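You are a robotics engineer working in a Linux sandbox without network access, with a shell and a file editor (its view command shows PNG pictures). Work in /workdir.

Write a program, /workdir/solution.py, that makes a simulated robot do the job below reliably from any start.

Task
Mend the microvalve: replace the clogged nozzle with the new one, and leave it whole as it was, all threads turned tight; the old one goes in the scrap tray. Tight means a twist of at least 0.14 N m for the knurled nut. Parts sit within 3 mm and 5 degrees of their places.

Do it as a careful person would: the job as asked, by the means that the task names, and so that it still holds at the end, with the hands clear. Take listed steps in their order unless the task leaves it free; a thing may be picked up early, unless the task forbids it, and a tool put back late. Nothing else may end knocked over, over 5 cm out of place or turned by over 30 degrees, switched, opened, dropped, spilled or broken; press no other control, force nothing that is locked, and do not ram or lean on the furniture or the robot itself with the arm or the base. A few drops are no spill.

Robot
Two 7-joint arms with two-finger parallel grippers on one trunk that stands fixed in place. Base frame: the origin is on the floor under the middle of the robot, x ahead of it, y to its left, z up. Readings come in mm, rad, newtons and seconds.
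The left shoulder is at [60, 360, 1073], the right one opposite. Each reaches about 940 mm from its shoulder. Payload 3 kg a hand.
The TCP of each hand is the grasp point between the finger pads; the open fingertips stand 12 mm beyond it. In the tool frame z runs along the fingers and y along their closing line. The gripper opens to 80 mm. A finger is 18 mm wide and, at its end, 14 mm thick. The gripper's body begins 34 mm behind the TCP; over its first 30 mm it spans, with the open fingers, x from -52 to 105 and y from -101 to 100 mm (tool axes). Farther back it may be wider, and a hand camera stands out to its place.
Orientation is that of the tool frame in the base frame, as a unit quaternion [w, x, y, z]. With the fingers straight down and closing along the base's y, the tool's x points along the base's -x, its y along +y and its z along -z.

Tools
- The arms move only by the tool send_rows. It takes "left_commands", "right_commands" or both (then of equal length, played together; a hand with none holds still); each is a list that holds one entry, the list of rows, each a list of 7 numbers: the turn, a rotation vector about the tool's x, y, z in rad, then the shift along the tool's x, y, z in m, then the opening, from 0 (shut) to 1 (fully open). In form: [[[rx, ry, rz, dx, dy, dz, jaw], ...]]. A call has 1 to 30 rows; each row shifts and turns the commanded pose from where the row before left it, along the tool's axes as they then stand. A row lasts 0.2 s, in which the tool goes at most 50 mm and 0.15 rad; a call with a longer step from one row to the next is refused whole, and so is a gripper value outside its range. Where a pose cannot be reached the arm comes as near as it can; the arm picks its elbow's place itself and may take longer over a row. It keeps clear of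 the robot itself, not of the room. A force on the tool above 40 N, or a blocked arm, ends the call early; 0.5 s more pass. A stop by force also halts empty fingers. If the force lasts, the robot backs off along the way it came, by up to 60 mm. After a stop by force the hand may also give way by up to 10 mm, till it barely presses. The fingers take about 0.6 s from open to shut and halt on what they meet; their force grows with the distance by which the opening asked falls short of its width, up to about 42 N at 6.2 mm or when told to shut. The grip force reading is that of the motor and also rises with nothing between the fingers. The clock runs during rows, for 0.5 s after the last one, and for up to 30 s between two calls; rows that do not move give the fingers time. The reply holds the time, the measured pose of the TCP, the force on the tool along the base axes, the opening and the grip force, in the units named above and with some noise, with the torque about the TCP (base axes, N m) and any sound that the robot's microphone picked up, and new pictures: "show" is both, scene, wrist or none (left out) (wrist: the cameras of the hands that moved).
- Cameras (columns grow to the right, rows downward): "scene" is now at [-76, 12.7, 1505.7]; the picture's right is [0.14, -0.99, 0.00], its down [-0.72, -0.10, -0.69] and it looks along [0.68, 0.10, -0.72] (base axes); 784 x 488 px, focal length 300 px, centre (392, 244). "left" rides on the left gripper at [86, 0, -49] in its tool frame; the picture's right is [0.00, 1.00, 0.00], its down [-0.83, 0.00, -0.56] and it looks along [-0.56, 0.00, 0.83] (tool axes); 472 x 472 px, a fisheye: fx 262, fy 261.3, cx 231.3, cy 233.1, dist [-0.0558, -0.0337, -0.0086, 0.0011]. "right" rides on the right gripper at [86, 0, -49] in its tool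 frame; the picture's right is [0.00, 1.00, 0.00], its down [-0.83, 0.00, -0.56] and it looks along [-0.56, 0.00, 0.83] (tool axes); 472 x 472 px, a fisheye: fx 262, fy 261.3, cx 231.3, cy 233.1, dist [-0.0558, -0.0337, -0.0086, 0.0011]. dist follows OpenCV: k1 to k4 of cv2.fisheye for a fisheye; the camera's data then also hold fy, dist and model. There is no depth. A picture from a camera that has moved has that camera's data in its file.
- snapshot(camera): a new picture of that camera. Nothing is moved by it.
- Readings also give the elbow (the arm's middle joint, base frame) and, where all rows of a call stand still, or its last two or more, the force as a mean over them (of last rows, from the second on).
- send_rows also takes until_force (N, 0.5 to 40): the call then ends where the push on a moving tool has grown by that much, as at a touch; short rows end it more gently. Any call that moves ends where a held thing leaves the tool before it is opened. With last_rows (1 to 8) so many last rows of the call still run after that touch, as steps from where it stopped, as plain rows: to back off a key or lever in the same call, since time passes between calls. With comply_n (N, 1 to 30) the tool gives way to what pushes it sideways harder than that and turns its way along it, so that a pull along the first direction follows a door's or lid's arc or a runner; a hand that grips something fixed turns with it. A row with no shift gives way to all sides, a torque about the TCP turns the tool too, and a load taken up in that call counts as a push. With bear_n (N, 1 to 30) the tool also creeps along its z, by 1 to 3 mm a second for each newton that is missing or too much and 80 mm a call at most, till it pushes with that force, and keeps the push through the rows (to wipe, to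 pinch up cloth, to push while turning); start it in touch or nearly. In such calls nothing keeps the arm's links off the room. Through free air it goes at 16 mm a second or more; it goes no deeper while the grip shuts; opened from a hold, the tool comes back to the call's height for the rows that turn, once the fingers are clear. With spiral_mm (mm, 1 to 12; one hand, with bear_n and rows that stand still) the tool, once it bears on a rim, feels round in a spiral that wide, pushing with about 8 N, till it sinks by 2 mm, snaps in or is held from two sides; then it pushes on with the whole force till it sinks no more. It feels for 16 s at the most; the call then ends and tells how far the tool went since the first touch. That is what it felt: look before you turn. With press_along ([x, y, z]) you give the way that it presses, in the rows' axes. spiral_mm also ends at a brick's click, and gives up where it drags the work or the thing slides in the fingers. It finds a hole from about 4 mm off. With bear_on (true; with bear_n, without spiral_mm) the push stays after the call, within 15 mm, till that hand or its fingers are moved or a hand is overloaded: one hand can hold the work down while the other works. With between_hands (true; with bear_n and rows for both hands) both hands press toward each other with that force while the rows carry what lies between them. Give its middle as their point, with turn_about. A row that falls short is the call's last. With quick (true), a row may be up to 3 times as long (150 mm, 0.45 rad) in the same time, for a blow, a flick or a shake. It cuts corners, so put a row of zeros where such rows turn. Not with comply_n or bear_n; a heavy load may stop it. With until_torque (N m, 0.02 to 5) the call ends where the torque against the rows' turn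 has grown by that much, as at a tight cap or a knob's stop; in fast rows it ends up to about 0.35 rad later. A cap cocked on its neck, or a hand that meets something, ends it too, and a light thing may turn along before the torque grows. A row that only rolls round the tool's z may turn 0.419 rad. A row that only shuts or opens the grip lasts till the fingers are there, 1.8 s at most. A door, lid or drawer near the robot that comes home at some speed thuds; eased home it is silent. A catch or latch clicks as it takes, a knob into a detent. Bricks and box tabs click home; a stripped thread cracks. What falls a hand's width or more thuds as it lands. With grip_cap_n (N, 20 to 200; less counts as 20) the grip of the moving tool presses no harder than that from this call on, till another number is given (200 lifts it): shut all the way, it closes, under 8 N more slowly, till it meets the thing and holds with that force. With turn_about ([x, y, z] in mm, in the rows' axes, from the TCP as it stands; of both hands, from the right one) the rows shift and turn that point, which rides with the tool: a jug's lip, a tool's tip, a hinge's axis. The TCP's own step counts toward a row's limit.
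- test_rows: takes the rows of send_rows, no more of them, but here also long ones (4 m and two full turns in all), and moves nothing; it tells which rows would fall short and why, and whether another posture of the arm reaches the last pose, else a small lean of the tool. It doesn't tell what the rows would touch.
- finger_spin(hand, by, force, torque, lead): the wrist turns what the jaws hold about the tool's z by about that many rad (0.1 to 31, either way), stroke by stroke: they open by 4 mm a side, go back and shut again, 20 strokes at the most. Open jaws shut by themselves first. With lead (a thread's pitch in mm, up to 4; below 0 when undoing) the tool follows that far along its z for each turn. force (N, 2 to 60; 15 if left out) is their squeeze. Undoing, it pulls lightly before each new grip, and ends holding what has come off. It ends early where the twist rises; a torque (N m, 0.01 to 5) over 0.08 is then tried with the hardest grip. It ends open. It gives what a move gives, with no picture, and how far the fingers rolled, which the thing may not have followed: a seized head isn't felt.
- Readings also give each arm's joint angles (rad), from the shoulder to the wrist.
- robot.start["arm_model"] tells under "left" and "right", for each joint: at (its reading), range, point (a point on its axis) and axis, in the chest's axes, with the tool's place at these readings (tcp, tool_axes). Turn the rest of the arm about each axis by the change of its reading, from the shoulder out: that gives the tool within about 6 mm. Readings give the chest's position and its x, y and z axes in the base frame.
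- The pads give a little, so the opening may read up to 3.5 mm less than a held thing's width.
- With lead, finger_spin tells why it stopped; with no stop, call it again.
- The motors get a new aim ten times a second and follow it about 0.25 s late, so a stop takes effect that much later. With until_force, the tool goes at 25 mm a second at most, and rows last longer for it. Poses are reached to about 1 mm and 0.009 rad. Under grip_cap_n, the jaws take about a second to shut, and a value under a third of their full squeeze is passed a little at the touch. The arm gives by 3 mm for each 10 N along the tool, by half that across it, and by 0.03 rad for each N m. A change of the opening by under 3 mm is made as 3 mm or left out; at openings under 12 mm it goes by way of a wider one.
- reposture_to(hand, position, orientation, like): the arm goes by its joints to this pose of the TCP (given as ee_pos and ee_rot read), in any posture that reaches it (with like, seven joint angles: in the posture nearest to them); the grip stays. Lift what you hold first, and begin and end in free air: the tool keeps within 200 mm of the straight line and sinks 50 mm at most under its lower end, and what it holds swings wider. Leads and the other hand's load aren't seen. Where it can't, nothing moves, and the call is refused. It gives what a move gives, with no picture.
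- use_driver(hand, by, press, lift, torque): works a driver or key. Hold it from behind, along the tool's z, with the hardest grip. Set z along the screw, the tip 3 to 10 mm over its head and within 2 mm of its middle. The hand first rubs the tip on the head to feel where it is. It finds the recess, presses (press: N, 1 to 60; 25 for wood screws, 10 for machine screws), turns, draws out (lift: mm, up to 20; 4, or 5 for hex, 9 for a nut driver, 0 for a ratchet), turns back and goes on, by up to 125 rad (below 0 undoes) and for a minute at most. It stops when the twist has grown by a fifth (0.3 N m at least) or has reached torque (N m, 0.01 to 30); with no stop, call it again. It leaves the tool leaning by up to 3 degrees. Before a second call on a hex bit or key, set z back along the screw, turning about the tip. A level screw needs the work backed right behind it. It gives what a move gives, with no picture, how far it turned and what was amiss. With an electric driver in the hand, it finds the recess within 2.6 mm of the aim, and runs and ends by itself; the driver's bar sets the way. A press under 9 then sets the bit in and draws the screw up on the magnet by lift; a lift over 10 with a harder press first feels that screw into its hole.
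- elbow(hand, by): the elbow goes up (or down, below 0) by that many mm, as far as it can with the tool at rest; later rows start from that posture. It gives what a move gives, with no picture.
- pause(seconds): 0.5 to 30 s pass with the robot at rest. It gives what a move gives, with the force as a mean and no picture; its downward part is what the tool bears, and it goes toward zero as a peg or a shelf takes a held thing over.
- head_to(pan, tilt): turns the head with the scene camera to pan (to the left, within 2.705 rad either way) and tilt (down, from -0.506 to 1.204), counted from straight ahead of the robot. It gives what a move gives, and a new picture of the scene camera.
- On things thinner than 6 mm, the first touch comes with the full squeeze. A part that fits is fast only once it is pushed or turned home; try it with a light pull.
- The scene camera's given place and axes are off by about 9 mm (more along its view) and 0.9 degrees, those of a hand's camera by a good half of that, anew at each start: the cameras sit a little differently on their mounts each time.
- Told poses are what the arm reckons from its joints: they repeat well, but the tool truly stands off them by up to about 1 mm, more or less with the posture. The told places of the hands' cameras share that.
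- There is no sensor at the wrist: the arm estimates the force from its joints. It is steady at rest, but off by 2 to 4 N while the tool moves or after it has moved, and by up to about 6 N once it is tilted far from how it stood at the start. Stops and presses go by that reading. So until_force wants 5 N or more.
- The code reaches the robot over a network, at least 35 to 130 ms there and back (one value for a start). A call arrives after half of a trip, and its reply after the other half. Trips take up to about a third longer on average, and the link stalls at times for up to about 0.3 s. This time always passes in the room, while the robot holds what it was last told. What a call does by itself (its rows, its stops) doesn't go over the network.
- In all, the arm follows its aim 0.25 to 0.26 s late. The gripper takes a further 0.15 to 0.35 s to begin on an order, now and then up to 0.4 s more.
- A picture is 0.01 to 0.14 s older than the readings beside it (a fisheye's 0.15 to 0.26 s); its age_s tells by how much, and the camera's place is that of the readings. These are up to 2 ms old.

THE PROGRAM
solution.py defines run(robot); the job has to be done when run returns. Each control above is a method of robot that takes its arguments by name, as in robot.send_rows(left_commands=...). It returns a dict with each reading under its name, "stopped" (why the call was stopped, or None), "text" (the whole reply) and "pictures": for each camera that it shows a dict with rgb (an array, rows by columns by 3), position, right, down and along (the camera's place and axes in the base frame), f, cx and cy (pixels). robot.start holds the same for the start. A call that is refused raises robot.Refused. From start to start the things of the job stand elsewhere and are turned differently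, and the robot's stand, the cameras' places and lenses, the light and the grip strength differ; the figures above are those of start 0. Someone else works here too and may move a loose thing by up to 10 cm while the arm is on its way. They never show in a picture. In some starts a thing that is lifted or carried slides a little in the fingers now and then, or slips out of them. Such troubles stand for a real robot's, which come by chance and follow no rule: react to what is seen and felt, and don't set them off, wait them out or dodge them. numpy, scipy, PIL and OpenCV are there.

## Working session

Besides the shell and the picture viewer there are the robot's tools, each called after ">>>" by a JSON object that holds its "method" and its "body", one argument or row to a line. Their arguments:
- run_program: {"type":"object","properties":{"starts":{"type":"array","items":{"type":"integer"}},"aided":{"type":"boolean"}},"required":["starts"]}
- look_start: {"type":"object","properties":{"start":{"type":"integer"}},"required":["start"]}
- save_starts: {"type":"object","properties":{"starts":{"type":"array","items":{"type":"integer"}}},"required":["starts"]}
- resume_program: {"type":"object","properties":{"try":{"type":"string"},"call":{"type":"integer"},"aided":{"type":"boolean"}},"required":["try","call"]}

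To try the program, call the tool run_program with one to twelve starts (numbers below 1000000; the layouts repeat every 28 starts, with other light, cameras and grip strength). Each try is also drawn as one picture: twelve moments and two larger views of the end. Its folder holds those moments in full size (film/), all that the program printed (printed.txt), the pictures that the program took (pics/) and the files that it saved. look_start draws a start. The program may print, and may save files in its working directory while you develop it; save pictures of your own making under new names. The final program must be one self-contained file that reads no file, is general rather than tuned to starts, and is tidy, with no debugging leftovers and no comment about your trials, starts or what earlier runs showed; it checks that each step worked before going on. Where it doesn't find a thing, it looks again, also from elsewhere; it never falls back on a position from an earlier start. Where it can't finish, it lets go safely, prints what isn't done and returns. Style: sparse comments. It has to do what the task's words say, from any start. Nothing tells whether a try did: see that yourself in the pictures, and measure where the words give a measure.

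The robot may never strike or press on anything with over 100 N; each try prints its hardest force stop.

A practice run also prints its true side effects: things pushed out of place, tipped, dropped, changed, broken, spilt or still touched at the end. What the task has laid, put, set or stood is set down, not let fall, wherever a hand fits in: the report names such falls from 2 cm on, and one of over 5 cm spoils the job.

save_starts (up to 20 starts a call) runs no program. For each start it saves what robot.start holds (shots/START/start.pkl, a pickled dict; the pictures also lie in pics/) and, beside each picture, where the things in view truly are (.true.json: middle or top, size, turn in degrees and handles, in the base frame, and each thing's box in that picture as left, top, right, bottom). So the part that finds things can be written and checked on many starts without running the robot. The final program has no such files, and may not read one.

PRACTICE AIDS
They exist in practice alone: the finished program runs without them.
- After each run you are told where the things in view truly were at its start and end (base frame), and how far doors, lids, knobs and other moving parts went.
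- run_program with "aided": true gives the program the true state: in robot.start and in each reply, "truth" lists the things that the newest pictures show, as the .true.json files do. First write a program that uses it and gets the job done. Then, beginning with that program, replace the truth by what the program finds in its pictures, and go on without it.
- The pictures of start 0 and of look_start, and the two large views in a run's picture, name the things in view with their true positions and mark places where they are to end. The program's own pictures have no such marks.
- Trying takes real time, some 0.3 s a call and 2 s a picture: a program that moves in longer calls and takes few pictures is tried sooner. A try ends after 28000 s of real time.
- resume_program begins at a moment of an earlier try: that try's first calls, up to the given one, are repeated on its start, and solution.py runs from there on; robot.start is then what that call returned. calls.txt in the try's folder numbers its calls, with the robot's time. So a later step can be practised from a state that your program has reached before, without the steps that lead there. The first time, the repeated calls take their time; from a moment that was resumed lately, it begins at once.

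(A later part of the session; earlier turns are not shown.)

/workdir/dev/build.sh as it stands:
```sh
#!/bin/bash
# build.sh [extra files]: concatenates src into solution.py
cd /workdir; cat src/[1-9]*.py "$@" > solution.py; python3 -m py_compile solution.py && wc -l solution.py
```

>>> {"method": "run_program", "body": {
  "starts": [1,2,4,21],
  "aided": true
}}

```text
start 1: the program ran to its end; ended at 69 s after 33 calls; force stops 0; side effects: jv nozzle is still touched; picture: runs/020_start1/film.png
truly, at the start (base frame, mm): nozzle middle [580.0, -13.0, 728.0], turned 165.0 degrees; nozzle hood middle [660.0, 9.0, 802.0], turned -45.0 degrees; scrap top [656.0, -159.0, 724.0], turned 111.0 degrees; leaflet middle [736.0, 216.0, 853.0], turned -45.0 degrees; scrap tray middle [656.0, -159.0, 731.0], turned 111.0 degrees
truly, at the end (base frame, mm): nozzle middle [580.0, -14.0, 768.0], turned 165.0 degrees; nozzle hood middle [660.0, 9.0, 802.0], turned -45.0 degrees; scrap top [656.0, -159.0, 724.0], turned 111.0 degrees; scrap tray middle [656.0, -159.0, 731.0], turned 111.0 degrees; leaflet middle [736.0, 216.0, 853.0], turned -45.0 degrees
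truly, parts that move: door lever turns from 0 (shut) to 40 (open) degrees: -0 at the start, -0 to -0 on the way, -0 at the end
      ~~~~~~~~~~~^^^
  File "solution.py", line 1489, in g
    try: r = f(self, *a, **k)
             ~^^^^^^^^^^^^^^^
  File "solution.py", line 1208, in put_aside
    raise Trouble(f'there is no room to set the {arm.load.name} down')
<run_path>.Trouble: there is no room to set the new nozzle down

real 39 s, 9 pictures

start 2: the program ran to its end; ended at 58 s after 27 calls; force stops 0; side effects: none; picture: runs/020_start2/film.png
truly, at the start (base frame, mm): nozzle middle [671.0, 99.0, 728.0], turned -103.0 degrees; nozzle hood middle [624.0, 45.0, 802.0], turned -45.0 degrees; scrap top [593.0, -126.0, 724.0], turned -8.0 degrees; scrap tray middle [593.0, -126.0, 731.0], turned -8.0 degrees; leaflet middle [830.0, 124.0, 853.0], turned -47.0 degrees
truly, at the end (base frame, mm): nozzle middle [671.0, 99.0, 728.0], turned -103.0 degrees; nozzle hood middle [624.0, 45.0, 802.0], turned -45.0 degrees; scrap top [593.0, -126.0, 724.0], turned -8.0 degrees; leaflet middle [830.0, 124.0, 853.0], turned -47.0 degrees; scrap tray middle [593.0, -126.0, 731.0], turned -8.0 degrees
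^
  File "solution.py", line 1489, in g
    try: r = f(self, *a, **k)
             ~^^^^^^^^^^^^^^^
  File "solution.py", line 1046, in choose_grasp
    raise Trouble(f'no hand can take hold of the {part.name} where it lies')
<run_path>.Trouble: no hand can take hold of the new nozzle where it lies

real 34 s, 9 pictures

start 4: the program ran to its end; ended at 193 s after 103 calls; force stops 1, the hardest at 40 N; side effects: jv nozzle is still touched; picture: runs/020_start4/film.png
truly, at the start (base frame, mm): nozzle middle [504.0, 57.0, 737.0], turned -12.0 degrees; nozzle hood middle [624.0, 45.0, 802.0], turned -45.0 degrees; scrap top [689.0, -137.0, 724.0], turned -69.0 degrees; leaflet middle [854.0, 140.0, 853.0], turned -44.0 degrees; scrap tray middle [689.0, -137.0, 731.0], turned -69.0 degrees
truly, at the end (base frame, mm): nozzle middle [625.0, 43.0, 861.0], turned 75.0 degrees; nozzle hood middle [624.0, 45.0, 802.0], turned -45.0 degrees; scrap top [689.0, -137.0, 724.0], turned -69.0 degrees; scrap tray middle [689.0, -137.0, 731.0], turned -69.0 degrees; leaflet middle [854.0, 140.0, 853.0], turned -44.0 degrees
truly, parts that move: door lever turns from 0 (shut) to 40 (open) degrees: -0 at the start, -0 to -0 on the way, -0 at the end
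READY after 2 picks, main right leeway 46
real 114 s, 24 pictures

start 21: the program ran to its end; ended at 202 s after 105 calls; force stops 0; side effects: none; picture: runs/020_start21/film.png
truly, at the start (base frame, mm): nozzle middle [679.0, 73.0, 730.0], turned -119.0 degrees; nozzle hood middle [766.0, 45.0, 802.0], turned -45.0 degrees; scrap top [830.0, -150.0, 724.0], turned -29.0 degrees; scrap tray middle [830.0, -150.0, 731.0], turned -29.0 degrees
truly, at the end (base frame, mm): nozzle middle [670.0, -58.0, 728.0], turned -135.0 degrees; nozzle hood middle [766.0, 45.0, 802.0], turned -45.0 degrees; scrap top [830.0, -150.0, 724.0], turned -29.0 degrees; scrap tray middle [830.0, -150.0, 731.0], turned -29.0 degrees; leaflet middle [1012.0, 193.0, 853.0], turned -55.0 degrees
NOT READY
real 116 s, 23 pictures
```

```bash
cd /workdir && for s in 1 2; do echo == $s; sed -n '/touch_top/,$p' runs/020_start$s/trace.txt | grep -v -E '^\s+(File|try|return|~|\^|raise|if|A =|Trace)' | cut -c1-200; done; echo == 4; sed -n '/touch_top/,$p' runs/020_start4/trace.txt | cut -c1-200 | tail -n +4
```

```text
== 1
   47   touch_top R [  0.   0. 106.] 135.3 -> 826.8 
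   49   adjust_mount -> True mount [-2.4  5.   0.4] [-0.03, 0.63, -0.27] hood [659.9   9.  802.8] err[-0.1  0.   0.8] dyaw0 truetilt0
   49  measure_leaflet (v1,v2) -> True ['<[-87.1 204.9 124.2] y1 t30@91>'] [[278.7  30.  160. ]]
   49  measure scrap tray (v1,v2) [ 115.  -121.2    8.8] -> <[ 119.9 -122.9   11. ] y156 t0@0>  err[ 2.7 -3.6  0.8] dyaw1 truetilt0
   49  > pick_up new nozzle
   49   > locate new nozzle
   52    look -> v7 <[-101.5  -85.5   89. ] h-165 p-0>
   57    look -> v8 <[-41.9 -70.9  71.6] h105 p15>
   57    measure new nozzle (v7,v8) [-43.2 -69.8  11.6] -> <[-41.2 -71.9   9.2] y-128 t89@-60>  err[ 0.  -0.1  2. ] dyaw22 truetilt90
   57   choose_grasp -> (R,(<[-46.  -64.1  17.6] h100 p30>,35.8,grip19,<[-454.1 -462.  -718.1] h-131 p-59>)) 
   61   confirm new nozzle v9 -> True <[-41.1 -71.9   9.2] y-129 t89@-61> err[ 0.1 -0.2  2. ] dyaw21 truetilt90
   65   feel <[-45.7 -64.   17.6] h99 p30> 8 -> False <[-45.6 -64.2  18. ] h99 p30> gap35.7 f[ 4.7 -2.  -1. ]  
   68   grasp 19.0 -> True <[-45.6 -64.2  18. ] h100 p30> gap20.3 f[ 4.9 -1.9 -0.8]  
   69  > put_aside R
   69   choose_placing -> None 
   69  Traceback (most recent call last):
<run_path>.Trouble: there is no room to set the new nozzle down

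== 2
   43   touch_top R [  0.  -0. 106.] 135.2 -> 825.9 
   45   adjust_mount -> True mount [ 0.9 -3.2  0.8] [0.23, 0.49, 0.12] hood [624.   44.9 801.9] err[ 0.  -0.1 -0.1] dyaw0 truetilt0
   45  measure_leaflet (v1,v2) -> True ['<[ 86.7 208.4 123.8] y-1 t30@89>'] [[273.3  30.  160. ]]
   45  measure scrap tray (v1,v2) [  97.4 -142.7    8.8] -> <[ 100.4 -141.5   11. ] y37 t0@0>  err[ 2.7 -0.3 -0.1] dyaw0 truetilt0
   45  > locate new nozzle
   48   look -> v7 <[ 58.9 -90.4 176.3] h180 p-0>
   48   measure scrap tray (v7) [  98.9 -140.5    8.8] -> <[  98.6 -142.9   11. ] y37 t0@0>  err[ 0.5 -0.1 -0.1] dyaw1 truetilt0
   52   look -> v8 <[-17.9 100.7 102.2] h120 p15>
   58   look -> v9 <[  2.6  73.8 104.2] h-121 p-0>
   58   measure new nozzle (v8,v9) [-2.5 69.4 11.6] -> <[-4.5 71.9  8.8] y20 t89@103>  err[0.5 0.1 0.7] dyaw18 truetilt90
   58  > pick_up new nozzle
   58  Traceback (most recent call last):
    arm, (tool, opening, grip, hold) = self.choose_grasp(part, failed)
<run_path>.Trouble: no hand can take hold of the new nozzle where it lies

== 4
   50  measure scrap tray (v1,v2) [173.7 -81.5   8.8] -> <[178.3 -84.4  11. ] y157 t0@0>  err[ 2.1 -4.8 -0. ] dyaw1 truetilt0
   50  > pick_up new nozzle
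   50   > locate new nozzle
   54    look -> v7 <[-109.9  -81.3   69.9] h-165 p0>
   59    look -> v8 <[-96.  -63.5  70.1] h90 p-0>
   59    measure new nozzle (v7,v8) [-96.5 -76.   11.6] -> <[-94.7 -77.2  18. ] y34 t22@-3>  err[-1.1 -1.   1. ] dyaw1 truetilt22
   59   choose_grasp -> (R,(<[-93.9 -77.3  25.4] h174 p-0>,32.9,grip12,<[-411.8 -472.5 -712.6] h-175 p-17>)) 
   65   confirm new nozzle v9 -> True <[-96.4 -76.8  18. ] y33 t22@-3> err[-2.1  0.5  1. ] dyaw1 truetilt22
   72   feel <[-95.7 -76.9  25.4] h173 p-0> 8 -> False <[-95.3 -76.6  24.6] h173 p0> gap33.2 f[0.9 1.2 0.5]  
   74   grasp 11.5 -> False <[-95.1 -76.4  24.8] h173 p0> gap15.8 f[0.  0.8 0. ]  
   77   > locate new nozzle
   79    look -> v10 <[-110.   -77.1   77. ] h180 p0>
   84    look -> v11 <[-91.4 -63.3  70.9] h75 p0>
   84    measure new nozzle (v10,v11) [-96.1 -75.4  11.6] -> <[-94.5 -76.   17.3] y27 t23@-2>  err[-0.1 -0.2  0.3] dyaw1 truetilt22
   84   choose_grasp -> (R,(<[-93.7 -76.   24.7] h-3 p-0>,31.5,grip12,<[-410.7 -471.5 -712.7] h15 p-20>)) 
   89   confirm new nozzle v12 -> True <[-94.3 -76.2  17.3] y29 t23@-0> err[-0.1 -0.6  0.3] dyaw2 truetilt22
   93   feel <[-93.5 -76.2  24.7] h-1 p0> 8 -> False <[-93.4 -76.7  25.2] h-1 p-0> gap32.9 f[1.  2.3 1.4]  
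   96   grasp 11.5 -> False <[-93.4 -76.7  25.2] h-1 p-0> gap15.8 f[0.3 2.3 0.9]  
   99   > locate new nozzle
  101    look -> v13 <[-80.8 -72.9  76.8] h15 p0>
  107    look -> v14 <[-108.6  -72.8   70.7] h165 p0>
  107    measure new nozzle (v13,v14) [-96.1 -78.   11.6] -> <[-94.2 -76.9  17.5] y34 t26@-1>  err[ 0.5 -0.2  0.5] dyaw5 truetilt22
  107   choose_grasp -> (R,(<[-93.3 -77.   24.6] h-166 p-0>,36.3,grip12,<[-411.9 -472.6 -712.8] h-156 p-24>)) 
  111   confirm new nozzle v15 -> True <[-93.7 -77.   17.5] y39 t26@3> err[ 0.8 -0.5  0.5] dyaw9 truetilt22
  116   feel <[-92.8 -76.9  24.6] h-161 p0> 8 -> False <[-92.4 -76.7  24.9] h-161 p0> gap36.9 f[-1.4  1.1  1.1]  
  119   grasp 11.5 -> False <[-92.4 -76.9  25. ] h-161 p0> gap15.8 f[-2.4 -0.8  1.7]  
  122   > locate new nozzle
  124    look -> v16 <[-106.5  -80.4   76.1] h-165 p-0>
  129    look -> v17 <[-94.8 -65.5  70.4] h90 p0>
  129    measure new nozzle (v16,v17) [-95.  -79.7  11.6] -> <[-93.1 -80.2  16.8] y48 t24@-12>  err[-0.1 -0.3 -0.2] dyaw-0 truetilt24
  129   choose_grasp -> (R,(<[-92.3 -80.4  24.5] h18 p-0>,37.4,grip12,<[-410.7 -471.5 -712.2] h13 p-18>)) 
  134   confirm new nozzle v18 -> True <[-92.5 -79.8  16.8] y47 t24@-13> err[ 0.6 -0.4 -0.2] dyaw-1 truetilt24
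  137   feel <[-91.7 -80.   24.5] h17 p-0> 8 -> False <[-91.9 -80.1  24.1] h17 p-0> gap36.7 f[-0.7  2.1  1.1]  
  140   STOP <[-92.4 -79.1  25.5] h17 p-0> gap14.1 f[ 1.4  0.6 -0.3] stopped in row 1 (right hand): the force on the to  stopped in row 1 (right hand): the force on the tool passed its limit at 40 N (
  140   grasp 11.5 -> False <[-92.4 -79.1  25.5] h17 p-0> gap14.1 f[ 1.4  0.6 -0.3] stopped in row 1 (right hand): the force on the to 
  143   > locate new nozzle
  145    look -> v19 <[-79.9 -76.1  75.8] h15 p0>
  151    look -> v20 <[-109.9  -76.4   70.4] h165 p-0>
  151    measure new nozzle (v19,v20) [-93.9 -80.1  11.6] -> <[-95.4 -79.5  14.5] y58 t0@0>  err[-0.3 -0.1  0.5] dyaw0 truetilt0
  151   choose_grasp -> (R,(<[-95.4 -79.5  24.5] h98 p-0>,32.4,grip12,<[-411.3 -472.  -710. ] h85 p-0>)) 
  156   confirm new nozzle v21 -> True <[-95.9 -79.4  14.5] y59 t0@0> err[-0.5  0.3  0.5] dyaw1 truetilt0
  162   feel <[-95.9 -79.4  24.5] h99 p-0> 8 -> False <[-95.3 -78.9  24.7] h99 p0> gap31.9 f[-3.6  0.5  0.1]  
  165   grasp 11.5 -> True <[-95.2 -79.   24.9] h99 p-0> gap10.8 f[-0.9  0.  -0.1]  
  167  > put_aside R
  167   choose_placing -> <[   5.  -139.8   24.9] h90 p-0> 
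  171   feel <[   5.  -139.8   16.9] h90 p-0> 6 -> True <[   5.1 -139.6   24.5] h90 p0> gap10.8 f[ 0.6 -0.7  0.8] stopped in row 5 (right hand): the force on the to 
  174   confirm new nozzle v22 -> True <[   5.2 -139.5   14.5] y52 t0@92> err[ 0.6 -0.6  0.5] dyaw1 truetilt0
  174  > pick_up new nozzle
  174   choose_grasp -> (R,(<[   5.2 -139.5   14.5] h82 p-0>,31.0,grip17,<[-411.3 -472.  -720. ] h75 p-0>)) 
  177   confirm new nozzle v23 -> True <[   5.1 -139.2   14.5] y52 t0@92> err[ 0.8 -0.4  0.5] dyaw1 truetilt0
  184   feel <[   5.1 -139.2   14.5] h82 p-0> 8 -> False <[   5.1 -138.8   14.3] h82 p-0> gap30.8 f[-1.6  1.4  1.9]  
  187   grasp 17 -> True <[   5.1 -138.9   14.3] h82 p-0> gap16.3 f[-1.2  1.4  1.8]  
  193  check_hold R -> True v24 hold [-0.  0.  0.] tilt -1.1 err[-0.3  0.9 -0.4] dyaw-0 truetilt0
```

```bash
cd /workdir && cut -c1-200 runs/020_start21/trace.txt
```

```text
   15  find_valve -> (R,(v1,v2)) [768.2  38.7 709.3] err[  2.2  -6.3 -10.7] dyaw0 truetilt0
   31  measure_leaflet (v3,v4) -> True ['<[ 66.2 280.9 123.3] y-11 t30@79>'] [[275.5  30.  160. ]]
   31  measure scrap tray (v3,v4) [179.  -96.4   8.8] -> <[182.3 -95.2  11. ] y15 t0@0>  err[  1.2  -7.  -10.7] dyaw-0 truetilt0
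   31  > calibrate L (v3,v4)
   37   look -> v5 <[ 19.5 -75.4 162.4] h-75 p-15>
   40   look -> v6 <[  6.5  -6.7 226.3] h-45 p15>
   45   look -> v7 <[-12.5 -12.6 155.8] h44 p15>
   49   look -> v8 <[  8.1 -14.8 154.7] h120 p15>
   49   adjust_mount -> True mount [-1.5  3.9 -1.7] [-0.28, 0.37, -0.16] hood [765.8  43.7 802.4] err[-0.2 -1.3  0.4] dyaw0 truetilt0
   59   feel <[  0.   0. 108.] h0 p-0> -> True <[ -0.2  -0.1 118.3] h0 p0> gap0.0 f[ 0.3 -3.   3.3] stopped in row 4 (left hand): the force on the too 
   60   touch_top L [ -0.   0. 106.] -44.9 -> 826.2 
   62   adjust_mount -> True mount [-1.5  3.8 -1.5] [-0.27, 0.38, -0.14] hood [765.9  43.7 802.2] err[-0.1 -1.3  0.2] dyaw0 truetilt0
   62  measure_leaflet (v3,v4) -> True ['<[ 70.1 284.8 124.6] y-10 t29@80>'] [[275.3  30.  160. ]]
   62  measure scrap tray (v3,v4) [180.5 -92.3   8.8] -> <[186.3 -91.8  11. ] y16 t0@0>  err[ 2.8 -2.8  0.2] dyaw0 truetilt0
   62  > pick_up new nozzle
   62   > locate new nozzle
   68    look -> v9 <[-85.7 -54.9  70.3] h-90 p-0>
   72    look -> v10 <[-93.9 -43.3 103.4] h15 p-0>
   72    measure new nozzle (v9,v10) [-88.2 -42.4  11.6] -> <[-82.1 -41.1  10.4] y1 t87@13>  err[-0.2 -0.3  0.6] dyaw15 truetilt85
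   72   choose_grasp -> (L,(<[-91.4 -43.1  17.4] h3 p15>,35.0,grip19,<[-516.5 -577.2 -711. ] y44 t79@-135>)) 
   76   confirm new nozzle v11 -> True <[-82.1 -41.   10.4] y0 t87@12> err[-0.2 -0.3  0.6] dyaw14 truetilt85
   80   feel <[-91.5 -42.9  17.4] h2 p15> 8 -> False <[-90.9 -42.3  17.7] h2 p15> gap34.6 f[-0.8 -1.6  0.8]  
   82   grasp 19.0 -> True <[-91.1 -42.3  17.6] h2 p15> gap19.6 f[-0.3 -1.8  0.4]  
   84  > put_aside L
   84   choose_placing -> <[  -3.5 -140.    16.3] h0 p10> 
   89   feel <[  -3.5 -140.     8.3] h0 p10> 6 -> True <[  -3.2 -140.    17. ] h-0 p10> gap18.5 f[-0.1 -0.8  1.4] stopped in row 5 (left hand): the force on the too 
   92  > pick_up new nozzle
   92   > locate new nozzle
   94    look -> v12 <[  18.5 -139.7   67.4] h-0 p-0>
   98    look -> v13 <[  -5.  -127.1   70.3] h105 p0>
   98    measure new nozzle (v12,v13) [   2.2 -141.7   11.6] -> <[   5.6 -140.3    9.1] y-128 t90@-2>  err[-0.2 -0.5  1.3] dyaw24 truetilt90
   98   choose_grasp -> (L,(<[  -3.9 -140.    15.1] h-2 p-0>,33.6,grip19,<[-518.  -578.6 -714.2] y-9 t90@-135>)) 
  104   confirm new nozzle v14 -> True <[   5.7 -140.6    9.1] y-128 t90@-2> err[-0.4 -0.8  1.3] dyaw24 truetilt90
  109   feel <[  -3.8 -140.3   15.1] h-2 p0> 8 -> False <[  -3.8 -140.2   15.1] h-2 p-0> gap32.5 f[ 0.2 -1.7  2. ]  
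  112   grasp 19.0 -> True <[  -3.9 -140.2   15.2] h-2 p-0> gap18.5 f[ 0.2 -1.6  1.9]  
  113  > put_aside L
  113   choose_placing -> <[  -4.5 -140.    14.6] h0 p-0> 
  117   feel <[  -4.5 -140.     6.6] h0 p-0> 6 -> True <[  -4.6 -139.8   14.9] h0 p0> gap18.5 f[-0.2 -1.5  1.9] stopped in row 5 (left hand): the force on the too 
  120  > pick_up new nozzle
  120   > locate new nozzle
  122    look -> v15 <[  18.6 -140.    67.8] h-0 p-0>
  127    look -> v16 <[  -5.8 -127.    69.9] h105 p-0>
  127    measure new nozzle (v15,v16) [   1.6 -141.5   11.6] -> <[   4.7 -140.2    9.2] y-103 t91@1>  err[ 0.2 -0.8  1.4] dyaw-13 truetilt90
  127   choose_grasp -> (L,(<[  -4.8 -140.4   15. ] h1 p-0>,33.6,grip19,<[-518.  -578.6 -714.4] y-31 t89@-135>)) 
  132   confirm new nozzle v17 -> True <[   4.7 -140.2    9.2] y-104 t91@0> err[ 0.2 -0.8  1.4] dyaw-14 truetilt90
  136   feel <[  -4.8 -140.2   15. ] h0 p-0> 8 -> False <[  -5.1 -140.3   14.5] h0 p-0> gap33.4 f[ 1.2 -1.7  1.9]  
  138   grasp 19.0 -> True <[  -5.1 -140.6   14.2] h0 p-0> gap18.5 f[ 0.9 -1.   2. ]  
  140  > put_aside L
  140   choose_placing -> <[  -4.8 -140.    13.7] h0 p-0> 
  144   feel <[  -4.8 -140.     5.7] h0 p-0> 6 -> True <[  -4.4 -140.3   14.2] h0 p-0> gap18.5 f[ 0.4 -1.4  2.6] stopped in row 5 (left hand): the force on the too 
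  146  > pick_up new nozzle
  146   > locate new nozzle
  148    look -> v18 <[  18.8 -140.    67.9] h-0 p0>
  153    look -> v19 <[  -6.  -127.6   70.3] h105 p-0>
  153    measure new nozzle (v18,v19) [   1.7 -141.4   11.6] -> <[   4.9 -139.8    8.9] y-129 t90@0>  err[ 0.6 -0.7  1.1] dyaw21 truetilt90
  153   choose_grasp -> (L,(<[  -4.6 -139.8   14.9] h0 p-0>,33.6,grip19,<[-518.  -578.6 -714.2] y-6 t90@-135>)) 
  158   confirm new nozzle v20 -> True <[   5.  -139.9    8.9] y-129 t90@0> err[ 0.6 -0.8  1.1] dyaw21 truetilt90
  164   feel <[  -4.5 -139.9   14.9] h0 p0> 8 -> False <[  -4.5 -139.7   15. ] h-0 p0> gap33.4 f[ 0.3 -2.8  2.1]  
  167   grasp 19.0 -> True <[  -4.4 -139.7   15.3] h-0 p0> gap18.5 f[ 0.4 -2.8  2.1]  
  169  > put_aside L
  169   choose_placing -> <[  -4.4 -140.    15. ] h0 p-0> 
  172   feel <[  -4.4 -140.     7. ] h0 p-0> 6 -> True <[  -4.2 -139.7   15. ] h-0 p0> gap18.3 f[ 0.7 -1.6  1.9] stopped in row 5 (left hand): the force on the too 
  176  > pick_up new nozzle
  176   > locate new nozzle
  178    look -> v21 <[  18.6 -139.6   67.6] h0 p0>
  182    look -> v22 <[  -5.1 -127.1   69.7] h105 p-0>
  182    measure new nozzle (v21,v22) [   1.9 -141.1   11.6] -> <[   5.1 -139.7    9. ] y-96 t90@0>  err[-0.2 -0.7  1.2] dyaw-6 truetilt90
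  182   choose_grasp -> (L,(<[  -4.4 -139.8   14.8] h0 p-0>,33.6,grip19,<[-518.  -578.6 -714.4] y-39 t90@-135>)) 
  188   confirm new nozzle v23 -> True <[   5.5 -139.8    9. ] y-96 t90@-0> err[ 0.  -1.1  1.2] dyaw-6 truetilt90
  191   feel <[  -4.  -139.8   14.8] h-0 p0> 8 -> False <[  -3.9 -139.9   14.9] h-0 p0> gap33.3 f[ 1.5 -1.3  1.7]  
  194   grasp 19.0 -> True <[  -4.1 -139.9   15. ] h-0 p-0> gap18.5 f[ 1.4 -1.3  1.7]  
  195  > put_aside L
  195   choose_placing -> <[  -4.6 -140.    14.6] h0 p-0> 
  199   feel <[  -4.6 -140.     6.6] h0 p-0> 6 -> True <[  -4.6 -139.7   14.9] h-0 p0> gap18.3 f[-0.7 -1.9  2.4] stopped in row 6 (left hand): the force on the too 
```

```bash
cd /workdir && dev/build.sh dev/trace.py
```

```text
1534 solution.py
```

>>> {"method": "run_program", "body": {
  "starts": [0,2,3,5,6,7,8,9,10,11,12,14],
  "aided": true
}}

```text
start 0: the program ran to its end; ended at 855 s after 328 calls; force stops 0; side effects: none; picture: runs/021_start0/film.png
truly, at the start (base frame, mm): nozzle middle [753.0, 30.0, 734.0], turned -81.0 degrees; nozzle hood middle [624.0, 186.0, 802.0], turned -45.0 degrees; scrap top [639.0, 12.0, 724.0], turned 57.0 degrees; scrap tray middle [639.0, 12.0, 731.0], turned 57.0 degrees
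truly, at the end (base frame, mm): heater plate middle [624.0, 187.0, 800.0], turned -47.0 degrees; nozzle hood middle [624.0, 186.0, 802.0], turned -45.0 degrees; knurled nut middle [603.0, 207.0, 812.0], turned 169.0 degrees; clogged nozzle middle [642.0, 9.0, 738.0], turned -61.0 degrees; scrap top [640.0, 11.0, 724.0], turned 56.0 degrees
real 637 s, 43 pictures

start 2: the program ran to its end; ended at 605 s after 261 calls; force stops 0; side effects: none; picture: runs/021_start2/film.png
truly, at the start (base frame, mm): nozzle middle [671.0, 99.0, 728.0], turned -103.0 degrees; nozzle hood middle [624.0, 45.0, 802.0], turned -45.0 degrees; scrap top [593.0, -126.0, 724.0], turned -8.0 degrees; scrap tray middle [593.0, -126.0, 731.0], turned -8.0 degrees; leaflet middle [830.0, 124.0, 853.0], turned -47.0 degrees
truly, at the end (base frame, mm): nozzle middle [636.0, -235.0, 728.0], turned 75.0 degrees; heater plate middle [354.0, 46.0, 724.0], turned -30.0 degrees; nozzle hood middle [742.0, -200.0, 744.0], turned -60.0 degrees; knurled nut middle [494.0, -23.0, 727.0], turned 72.0 degrees; knurled nut middle [423.0, -24.0, 727.0], turned 88.0 degrees; clogged nozzle middle [594.0, -127.0, 738.0], turned -75.0 degrees; scrap top [593.0, -126.0, 724.0], turned -8.0 degrees
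Stopped: the new nozzle does not go into its place. Not done: seat the new nozzle, put the heater plate back, screw a nut on tight, screw a nut on tight, snap the hood on
real 425 s, 41 pictures

start 3: the program ran to its end; ended at 786 s after 280 calls; force stops 0; side effects: none; picture: runs/021_start3/film.png
truly, at the start (base frame, mm): nozzle middle [812.0, 137.0, 734.0], turned -149.0 degrees; nozzle hood middle [660.0, 151.0, 802.0], turned -45.0 degrees; scrap top [644.0, -12.0, 724.0], turned 12.0 degrees; scrap tray middle [644.0, -12.0, 731.0], turned 12.0 degrees; leaflet middle [800.0, 370.0, 853.0], turned -55.0 degrees
truly, at the end (base frame, mm): heater plate middle [659.0, 151.0, 800.0], turned -46.0 degrees; nozzle hood middle [660.0, 151.0, 802.0], turned -44.0 degrees; knurled nut middle [639.0, 172.0, 812.0], turned 165.0 degrees; clogged nozzle middle [648.0, -13.0, 738.0], turned -59.0 degrees; scrap top [644.0, -12.0, 724.0], turned 12.0 degrees
real 611 s, 30 pictures

start 5: the program ran to its end; ended at 60 s after 32 calls; force stops 0; side effects: jv hood is still touched; picture: runs/021_start5/film.png
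truly, at the start (base frame, mm): nozzle middle [574.0, -402.0, 734.0], turned -37.0 degrees; nozzle hood middle [473.0, -310.0, 802.0], turned -90.0 degrees; scrap top [355.0, -475.0, 724.0], turned 20.0 degrees; scrap tray middle [355.0, -475.0, 731.0], turned 20.0 degrees; leaflet middle [756.0, -403.0, 853.0], turned -107.0 degrees
truly, at the end (base frame, mm): nozzle middle [574.0, -402.0, 734.0], turned -37.0 degrees; heater plate middle [473.0, -310.0, 800.0], turned -90.0 degrees; nozzle hood middle [313.0, -315.0, 868.0], turned -90.0 degrees; knurled nut middle [473.0, -280.0, 812.0], turned -90.0 degrees; knurled nut middle [473.0, -340.0, 812.0], turned -90.0 degrees; clogged nozzle middle [473.0, -310.0, 800.0], turned -90.0 degrees; scrap top [355.0, -475.0, 724.0], turned 20.0 degrees; scrap tray middle [355.0, -475.0, 731.0], turned 20.0 degrees; leaflet middle [756.0, -403.0, 853.0], turned -107.0 degrees
Stopped: the hand was stopped on its way. Not done: take the hood off, take a nut off, take a nut off, take the heater plate off, scrap the clogged nozzle, seat the new nozzle, put the heater plate back, screw a nut on tight, screw a nut on tight, snap the hood on
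 1531, in run
    try: _run(robot)
         ~~~~^^^^^^^
  File "solution.py", line 1454, in run
    job.clear_hands()
    ~~~~~~~~~~~~~~~^^
  File "solution.py", line 1489, in g
    try: r = f(self, *a, **k)
             ~^^^^^^^^^^^^^^^
  File "solution.py", line 1441, in clear_hands
    self.put_aside(arm)
    ~~~~~~~~~~~~~~^^^^^
  File "solution.py", line 1489, in g
    try: r = f(self, *a, **k)
             ~^^^^^^^^^^^^^^^
  File "solution.py", line 1209, in put_aside
    return self.set_down(arm, tool)
           ~~~~~~~~~~~~~^^^^^^^^^^^
  File "solution.py", line 1190, in set_down
    raise Trouble('the hand was stopped on its way')
<run_path>.Trouble: the hand was stopped on its way

real 41 s, 7 pictures

start 6: the program ran to its end; ended at 327 s after 113 calls; force stops 0; side effects: jv heater is still touched; picture: runs/021_start6/film.png
truly, at the start (base frame, mm): nozzle middle [797.0, -152.0, 734.0], turned -69.0 degrees; nozzle hood middle [660.0, 80.0, 802.0], turned -45.0 degrees; scrap top [662.0, -81.0, 724.0], turned -110.0 degrees; scrap tray middle [662.0, -81.0, 731.0], turned -110.0 degrees; leaflet middle [854.0, 220.0, 853.0], turned -41.0 degrees
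truly, at the end (base frame, mm): nozzle middle [797.0, -152.0, 734.0], turned -69.0 degrees; heater plate middle [660.0, 80.0, 832.0], turned -45.0 degrees; nozzle hood middle [530.0, -22.0, 744.0], turned -60.0 degrees; knurled nut middle [421.0, 49.0, 727.0], turned 74.0 degrees; knurled nut middle [368.0, 101.0, 727.0], turned 76.0 degrees; clogged nozzle middle [660.0, 80.0, 800.0], turned -45.0 degrees; scrap top [662.0, -81.0, 724.0], turned -110.0 degrees; scrap tray middle [662.0, -81.0, 731.0], turned -110.0 degrees; leaflet middle [854.0, 220.0, 853.0], turned -41.0 degrees
Stopped: there is no room to set the heater plate down. Not done: take the heater plate off, scrap the clogged nozzle, seat the new nozzle, put the heater plate back, screw a nut on tight, screw a nut on tight, snap the hood on
Traceback (most recent call last):
  File "solution.py", line 1531, in run
    try: _run(robot)
         ~~~~^^^^^^^
  File "solution.py", line 1454, in run
    job.clear_hands()
    ~~~~~~~~~~~~~~~^^
  File "solution.py", line 1489, in g
    try: r = f(self, *a, **k)
             ~^^^^^^^^^^^^^^^
  File "solution.py", line 1441, in clear_hands
    self.put_aside(arm)
    ~~~~~~~~~~~~~~^^^^^
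  File "solution.py", line 1489, in g
    try: r = f(self, *a, **k)
             ~^^^^^^^^^^^^^^^
  File "solution.py", line 1208, in put_aside
    raise Trouble(f'there is no room to set the {arm.load.name} down')
<run_path>.Trouble: there is no room to set the heater plate down

real 256 s, 13 pictures

start 7: the program ran to its end; ended at 894 s after 346 calls; force stops 0; side effects: none; picture: runs/021_start7/film.png
truly, at the start (base frame, mm): nozzle middle [872.0, -193.0, 734.0], turned -121.0 degrees; nozzle hood middle [660.0, 9.0, 802.0], turned -45.0 degrees; scrap top [753.0, -179.0, 724.0], turned -32.0 degrees; leaflet middle [807.0, 242.0, 853.0], turned -61.0 degrees
truly, at the end (base frame, mm): nozzle middle [660.0, 9.0, 800.0], turned -45.0 degrees; nozzle hood middle [660.0, 9.0, 802.0], turned -45.0 degrees; clogged nozzle middle [756.0, -183.0, 738.0], turned -60.0 degrees; scrap top [753.0, -179.0, 724.0], turned -32.0 degrees
truly, parts that move: door lever turns from 0 (shut) to 40 (open) degrees: -0 at the start, -0 to -0 on the way, -0 at the end
real 652 s, 43 pictures

start 8: the program ran to its end; ended at 857 s after 308 calls; force stops 0; side effects: none; picture: runs/021_start8/film.png
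truly, at the start (base frame, mm): nozzle middle [480.0, -137.0, 734.0], turned -73.0 degrees; nozzle hood middle [523.0, 140.0, 802.0], turned -90.0 degrees; scrap top [388.0, -61.0, 724.0], turned 168.0 degrees; scrap tray middle [388.0, -61.0, 731.0], turned 168.0 degrees; leaflet middle [775.0, 112.0, 853.0], turned -96.0 degrees
truly, at the end (base frame, mm): heater plate middle [523.0, 141.0, 800.0], turned -91.0 degrees; nozzle hood middle [523.0, 140.0, 802.0], turned -90.0 degrees; knurled nut middle [523.0, 170.0, 812.0], turned 51.0 degrees; clogged nozzle middle [386.0, -61.0, 738.0], turned 135.0 degrees; scrap top [388.0, -61.0, 724.0], turned 168.0 degrees
real 642 s, 39 pictures

start 9: the program ran to its end; ended at 79 s after 39 calls; force stops 1, the hardest at 40 N; side effects: jv hood is still touched; picture: runs/021_start9/film.png
truly, at the start (base frame, mm): nozzle middle [859.0, -46.0, 734.0], turned 27.0 degrees; nozzle hood middle [660.0, 9.0, 802.0], turned -45.0 degrees; scrap top [680.0, -170.0, 724.0], turned -168.0 degrees; scrap tray middle [680.0, -170.0, 731.0], turned -168.0 degrees; leaflet middle [776.0, 251.0, 853.0], turned -31.0 degrees
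truly, at the end (base frame, mm): nozzle middle [859.0, -46.0, 734.0], turned 27.0 degrees; heater plate middle [660.0, 9.0, 800.0], turned -45.0 degrees; nozzle hood middle [529.0, -93.0, 744.0], turned -45.0 degrees; knurled nut middle [639.0, 30.0, 812.0], turned -45.0 degrees; knurled nut middle [681.0, -12.0, 812.0], turned -45.0 degrees; scrap top [680.0, -170.0, 724.0], turned -168.0 degrees; scrap tray middle [680.0, -170.0, 731.0], turned -168.0 degrees; leaflet middle [776.0, 251.0, 853.0], turned -31.0 degrees
truly, parts that move: door lever turns from 0 (shut) to 40 (open) degrees: -0 at the start, -0 to -0 on the way, -0 at the end
Stopped: the hand was stopped on its way. Not done: take the hood off, take a nut off, take a nut off, take the heater plate off, scrap the clogged nozzle, seat the new nozzle, put the heater plate back, screw a nut on tight, screw a nut on tight, snap the hood on
 1531, in run
    try: _run(robot)
         ~~~~^^^^^^^
  File "solution.py", line 1454, in run
    job.clear_hands()
    ~~~~~~~~~~~~~~~^^
  File "solution.py", line 1489, in g
    try: r = f(self, *a, **k)
             ~^^^^^^^^^^^^^^^
  File "solution.py", line 1441, in clear_hands
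    self.put_aside(arm)
    ~~~~~~~~~~~~~~^^^^^
  File "solution.py", line 1489, in g
    try: r = f(self, *a, **k)
             ~^^^^^^^^^^^^^^^
  File "solution.py", line 1209, in put_aside
    return self.set_down(arm, tool)
           ~~~~~~~~~~~~~^^^^^^^^^^^
  File "solution.py", line 1190, in set_down
    raise Trouble('the hand was stopped on its way')
<run_path>.Trouble: the hand was stopped on its way

real 53 s, 10 pictures

start 10: the program ran to its end; ended at 340 s after 118 calls; force stops 0; side effects: jv heater is still touched; picture: runs/021_start10/film.png
truly, at the start (base frame, mm): nozzle middle [765.0, 91.0, 734.0], turned -83.0 degrees; nozzle hood middle [660.0, 80.0, 802.0], turned -45.0 degrees; scrap top [672.0, -97.0, 724.0], turned -34.0 degrees; leaflet middle [811.0, 313.0, 853.0], turned -52.0 degrees; scrap tray middle [672.0, -97.0, 731.0], turned -34.0 degrees
truly, at the end (base frame, mm): nozzle middle [765.0, 91.0, 734.0], turned -83.0 degrees; heater plate middle [659.0, 79.0, 831.0], turned -45.0 degrees; nozzle hood middle [529.0, -22.0, 744.0], turned -60.0 degrees; knurled nut middle [423.0, 47.0, 727.0], turned 66.0 degrees; knurled nut middle [368.0, 101.0, 727.0], turned 105.0 degrees; clogged nozzle middle [660.0, 80.0, 800.0], turned -45.0 degrees; scrap top [672.0, -97.0, 724.0], turned -34.0 degrees; scrap tray middle [672.0, -97.0, 731.0], turned -34.0 degrees; leaflet middle [811.0, 313.0, 853.0], turned -52.0 degrees
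Stopped: there is no room to set the heater plate down. Not done: take the heater plate off, scrap the clogged nozzle, seat the new nozzle, put the heater plate back, screw a nut on tight, screw a nut on tight, snap the hood on
Traceback (most recent call last):
  File "solution.py", line 1531, in run
    try: _run(robot)
         ~~~~^^^^^^^
  File "solution.py", line 1454, in run
    job.clear_hands()
    ~~~~~~~~~~~~~~~^^
  File "solution.py", line 1489, in g
    try: r = f(self, *a, **k)
             ~^^^^^^^^^^^^^^^
  File "solution.py", line 1441, in clear_hands
    self.put_aside(arm)
    ~~~~~~~~~~~~~~^^^^^
  File "solution.py", line 1489, in g
    try: r = f(self, *a, **k)
             ~^^^^^^^^^^^^^^^
  File "solution.py", line 1208, in put_aside
    raise Trouble(f'there is no room to set the {arm.load.name} down')
<run_path>.Trouble: there is no room to set the heater plate down

real 261 s, 17 pictures

start 11: the program ran to its end; ended at 1145 s after 462 calls; force stops 0; side effects: none; picture: runs/021_start11/film.png
truly, at the start (base frame, mm): nozzle middle [614.0, 147.0, 734.0], turned -167.0 degrees; nozzle hood middle [660.0, 80.0, 802.0], turned -45.0 degrees; scrap top [654.0, -65.0, 724.0], turned -23.0 degrees; scrap tray middle [654.0, -65.0, 731.0], turned -23.0 degrees; leaflet middle [873.0, 215.0, 853.0], turned -48.0 degrees
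truly, at the end (base frame, mm): nozzle middle [660.0, 80.0, 800.0], turned -106.0 degrees; heater plate middle [660.0, 80.0, 800.0], turned -47.0 degrees; nozzle hood middle [527.0, -4.0, 737.0], turned -56.0 degrees; knurled nut middle [639.0, 101.0, 812.0], turned -136.0 degrees; knurled nut middle [681.0, 59.0, 812.0], turned 69.0 degrees; clogged nozzle middle [657.0, -67.0, 738.0], turned -15.0 degrees; scrap top [654.0, -65.0, 724.0], turned -23.0 degrees
Stopped: the hood was not found. Not done: snap the hood on
real 845 s, 80 pictures

start 12: the program ran to its end; ended at 1046 s after 411 calls; force stops 0; side effects: none; picture: runs/021_start12/film.png
truly, at the start (base frame, mm): nozzle middle [679.0, 234.0, 734.0], turned 129.0 degrees; nozzle hood middle [624.0, 186.0, 802.0], turned -45.0 degrees; scrap top [598.0, 16.0, 724.0], turned 177.0 degrees; scrap tray middle [598.0, 16.0, 731.0], turned 177.0 degrees
truly, at the end (base frame, mm): nozzle middle [624.0, 186.0, 800.0], turned -166.0 degrees; heater plate middle [625.0, 187.0, 800.0], turned -45.0 degrees; nozzle hood middle [457.0, 86.0, 744.0], turned -60.0 degrees; knurled nut middle [603.0, 207.0, 812.0], turned 179.0 degrees; knurled nut middle [646.0, 165.0, 812.0], turned 94.0 degrees; clogged nozzle middle [600.0, 15.0, 738.0], turned -75.0 degrees; scrap top [598.0, 16.0, 724.0], turned 177.0 degrees
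Stopped: the hood does not go into its place. Not done: snap the hood on
real 790 s, 53 pictures

start 14: the program ran to its end; ended at 852 s after 313 calls; force stops 0; side effects: none; picture: runs/021_start14/film.png
truly, at the start (base frame, mm): nozzle middle [599.0, 233.0, 740.0], turned -77.0 degrees; nozzle hood middle [695.0, 115.0, 802.0], turned -45.0 degrees; scrap top [657.0, -78.0, 724.0], turned -53.0 degrees; scrap tray middle [657.0, -78.0, 731.0], turned -53.0 degrees; leaflet middle [803.0, 335.0, 853.0], turned -53.0 degrees
truly, at the end (base frame, mm): heater plate middle [695.0, 116.0, 800.0], turned -46.0 degrees; nozzle hood middle [695.0, 115.0, 803.0], turned -45.0 degrees; knurled nut middle [674.0, 136.0, 812.0], turned -167.0 degrees; clogged nozzle middle [657.0, -79.0, 738.0], turned -135.0 degrees; scrap top [657.0, -78.0, 724.0], turned -53.0 degrees
Stopped: the hood has not snapped home. Not done: snap the hood on
real 642 s, 33 pictures
```

```bash
cd /workdir && cat > dev/odd.sh <<'E'
#!/bin/bash
# odd.sh run start... : unusual lines of the traces
r=$1; shift
for s in "$@"; do echo "== $s"; grep -E "STOP|BEAR|LOST|(confirm|check_hold|grasp|stroke|measure|twist|adjust_mount|choose_placing).*-> (False|None)|> locate|NOTE" runs/${r}_start$s/trace.txt | sed -e 's/stopped in row \([0-9]*\) ([a-z]* hand): /r\1 /g' -e 's/\["[a-z]* joints allow[^"]*", //' -e 's/  */ /g' | cut -c1-${W:-170} | head -${N:-30}; done
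E
chmod +x dev/odd.sh; N=14 dev/odd.sh 021 0 3 7 8 14; for s in 5 9; do grep -v '^ *[A-Za-z~^<]' runs/021_start$s/trace.txt | sed -n '/take_off hood/,$p' | cut -c1-250 | head -16; done
```

```text
== 0
 185 STOP <[-142.9 -186.1 126.4] h31 p0> gap0.0 f[ 0.2 0.2 -2. ] r8 the held thing left thud r8 the held thing left the tool; the commanded pose is now the measured one
 298 STOP <[-135.3 -125.2 127.1] h47 p0> gap0.0 f[ 1.4 -0.2 -0.9] r8 the held thing left thud r8 the held thing left the tool; the commanded pose is now the measured one
 341 confirm clogged nozzle v14 -> False <[ 136.7 -111.4 18.5] y-15 t0@83> err[0.9 1.2 0.3] dyaw-0 truetilt0
 341 > locate new nozzle
 390 check_hold L -> False v21 hold [ 0. -0. 12.1] tilt 0.6 err[0.4 0.4 0.6] dyaw0 truetilt0
 420 > locate nut
 452 BEAR <[ 30.4 0.7 106.4] h0 p0> gap19.7 f[ 1.6 -0.4 -0.5] r3 it sank and bears ag 'the left tool went since the first touch: [1.8, -0.5, -6.7]', 'r3 it sank and bears
 591 > locate nut
 622 > locate nut
 677 BEAR <[-28.8 0.8 106.2] h0 p0> gap20.4 f[ 0.5 -1.3 -1.4] r3 it sank and bears ag 'the left tool went since the first touch: [3.4, -1.4, -6.7]', 'r3 it sank and bears
== 3
 353 > locate new nozzle
== 7
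 61 check_hold R -> False v7 hold [-0.2 0. 9.9] tilt 0.0 err[-0.2 -0.9 -0.3] dyaw-0 truetilt0
 307 check_hold R -> False v11 hold [-2.6 0. 8.5] tilt 0.0 err[-2. -0.2 0.1] dyaw-12 truetilt1
 316 confirm nut v12 -> False <[ 129.6 -190.2 7. ] y-150 t0@173> err[-1.9 0.6 -0.3] dyaw-12 truetilt0
 361 confirm clogged nozzle v16 -> False <[203.8 -66.5 18.5] y-15 t0@-171> err[0.2 0.3 0.2] dyaw-0 truetilt0
 361 > locate new nozzle
 440 > locate nut
 634 BEAR <[-30. 0.5 106.7] h180 p0> gap20.4 f[-0.2 0.5 2.1] r3 it sank and bears a 'the right tool went since the first touch: [-1.5, 1.7, -6.8]', 'r3 it sank and bears 
 790 check_hold R -> False v34 hold [-0.1 0. 10.1] tilt 0.2 err[-0.8 0.3 -1.3] dyaw-0 truetilt0
 816 check_hold R -> False v37 hold [-0.3 0. 10.9] tilt 0.1 err[-0.9 0.3 -1.8] dyaw0 truetilt0
 841 check_hold R -> False v40 hold [-0.9 0. 10.5] tilt -0.1 err[-0.3 0.6 -1.8] dyaw-0 truetilt0
== 8
 359 confirm scrap tray v15 -> False <[ 202.3 -135.4 11. ] y-102 t0@0> err[ 0.1 -0.1 -0.2] dyaw-0 truetilt0
 359 > locate scrap tray
 376 confirm clogged nozzle v19 -> False <[ 202.4 -134.2 18.5] y-135 t0@41> err[ 3.3 -0.3 0.3] dyaw0 truetilt0
 376 > locate new nozzle
 438 confirm nut v28 -> False <[-170.4 -190.4 7. ] y90 t0@0> err[ 0.9 0.5 -0.2] dyaw0 truetilt0
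 438 > locate nut
 618 grasp 20.5 -> False <[ -95.2 -190.8 15.4] h40 p-0> gap0.0 f[-0.1 -0.8 0.7] 
 621 > locate nut
 652 BEAR <[-28.6 0.4 106.6] h-0 p-0> gap20.6 f[ 0.5 -2. 0.6] r3 it sank and bears ag 'the left tool went since the first touch: [-0.3, -3.3, -6.6]', 'r3 it sank and bear
== 14
 68 check_hold L -> False v7 hold [-0.1 0. 10.7] tilt -0.0 err[ 0.2 0.1 -0.9] dyaw-0 truetilt0
 360 confirm scrap tray v15 -> False <[ 112.4 -164.1 11. ] y172 t0@0> err[ 0.7 -2.6 -0.1] dyaw0 truetilt0
 360 > locate scrap tray
 376 confirm clogged nozzle v19 -> False <[ 110.4 -163.7 18.5] y-90 t0@116> err[-0.4 0.1 0.4] dyaw-0 truetilt0
 376 > locate new nozzle
   41  > take_off hood
   50   feel <[ 0.  0. 92.] h180 p-0> 8 -> False <[ 0.2 -0.3 92.1] h180 p-0> gap45.8 f[-0.1  0.3  2.7]  
   53   grasp 34 -> True <[ 0.3 -0.7 92. ] h-180 p-0> gap33.6 f[-1.9  0.2  2.2]  
   56   HEARD pop
   56  check_hold R -> True v7 hold [ 0.4 -0.  10.2] tilt -0.4 err[ 0.3 -0.8  0.2] dyaw0 truetilt0
   56  > put_aside R
   56   choose_placing -> <[   4.6 -165.    33.5] h180 p-0> 
   59  > clear_hands
   59   > put_aside R
   59    choose_placing -> <[   4.6 -165.    33.5] h180 p-0> 
   60  Traceback (most recent call last):

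   57  > take_off hood
   68   feel <[-0.  0. 92.] h180 p-0> 8 -> False <[-0.2 -0.1 92.5] h180 p-0> gap46.0 f[-0.6  0.1  1.2]  
   71   grasp 34 -> True <[ 0.3  0.7 92.4] h180 p0> gap33.7 f[2.8 2.3 1.5]  
   74   HEARD pop
   74  check_hold R -> True v10 hold [ 0.3  0.  10.6] tilt -1.1 err[ 0.2 -0.6 -0.8] dyaw-0 truetilt0
   74  > put_aside R
   74   choose_placing -> <[ -20.3 -165.    34.5] h180 p-0> 
   77   STOP <[ -20.5 -164.2   60.2] h180 p0> gap35.2 f[-0.3 -0.2  2.6] stopped in row 11 (right hand): the force on the t  stopped in row 11 (right hand): the force on the tool passed its limit at 40 N (the readings are from after the stop); the com
   77  > clear_hands
   77   > put_aside R
   77    choose_placing -> <[ -20.3 -165.    34.5] h180 p-0> 
   79  Traceback (most recent call last):
```

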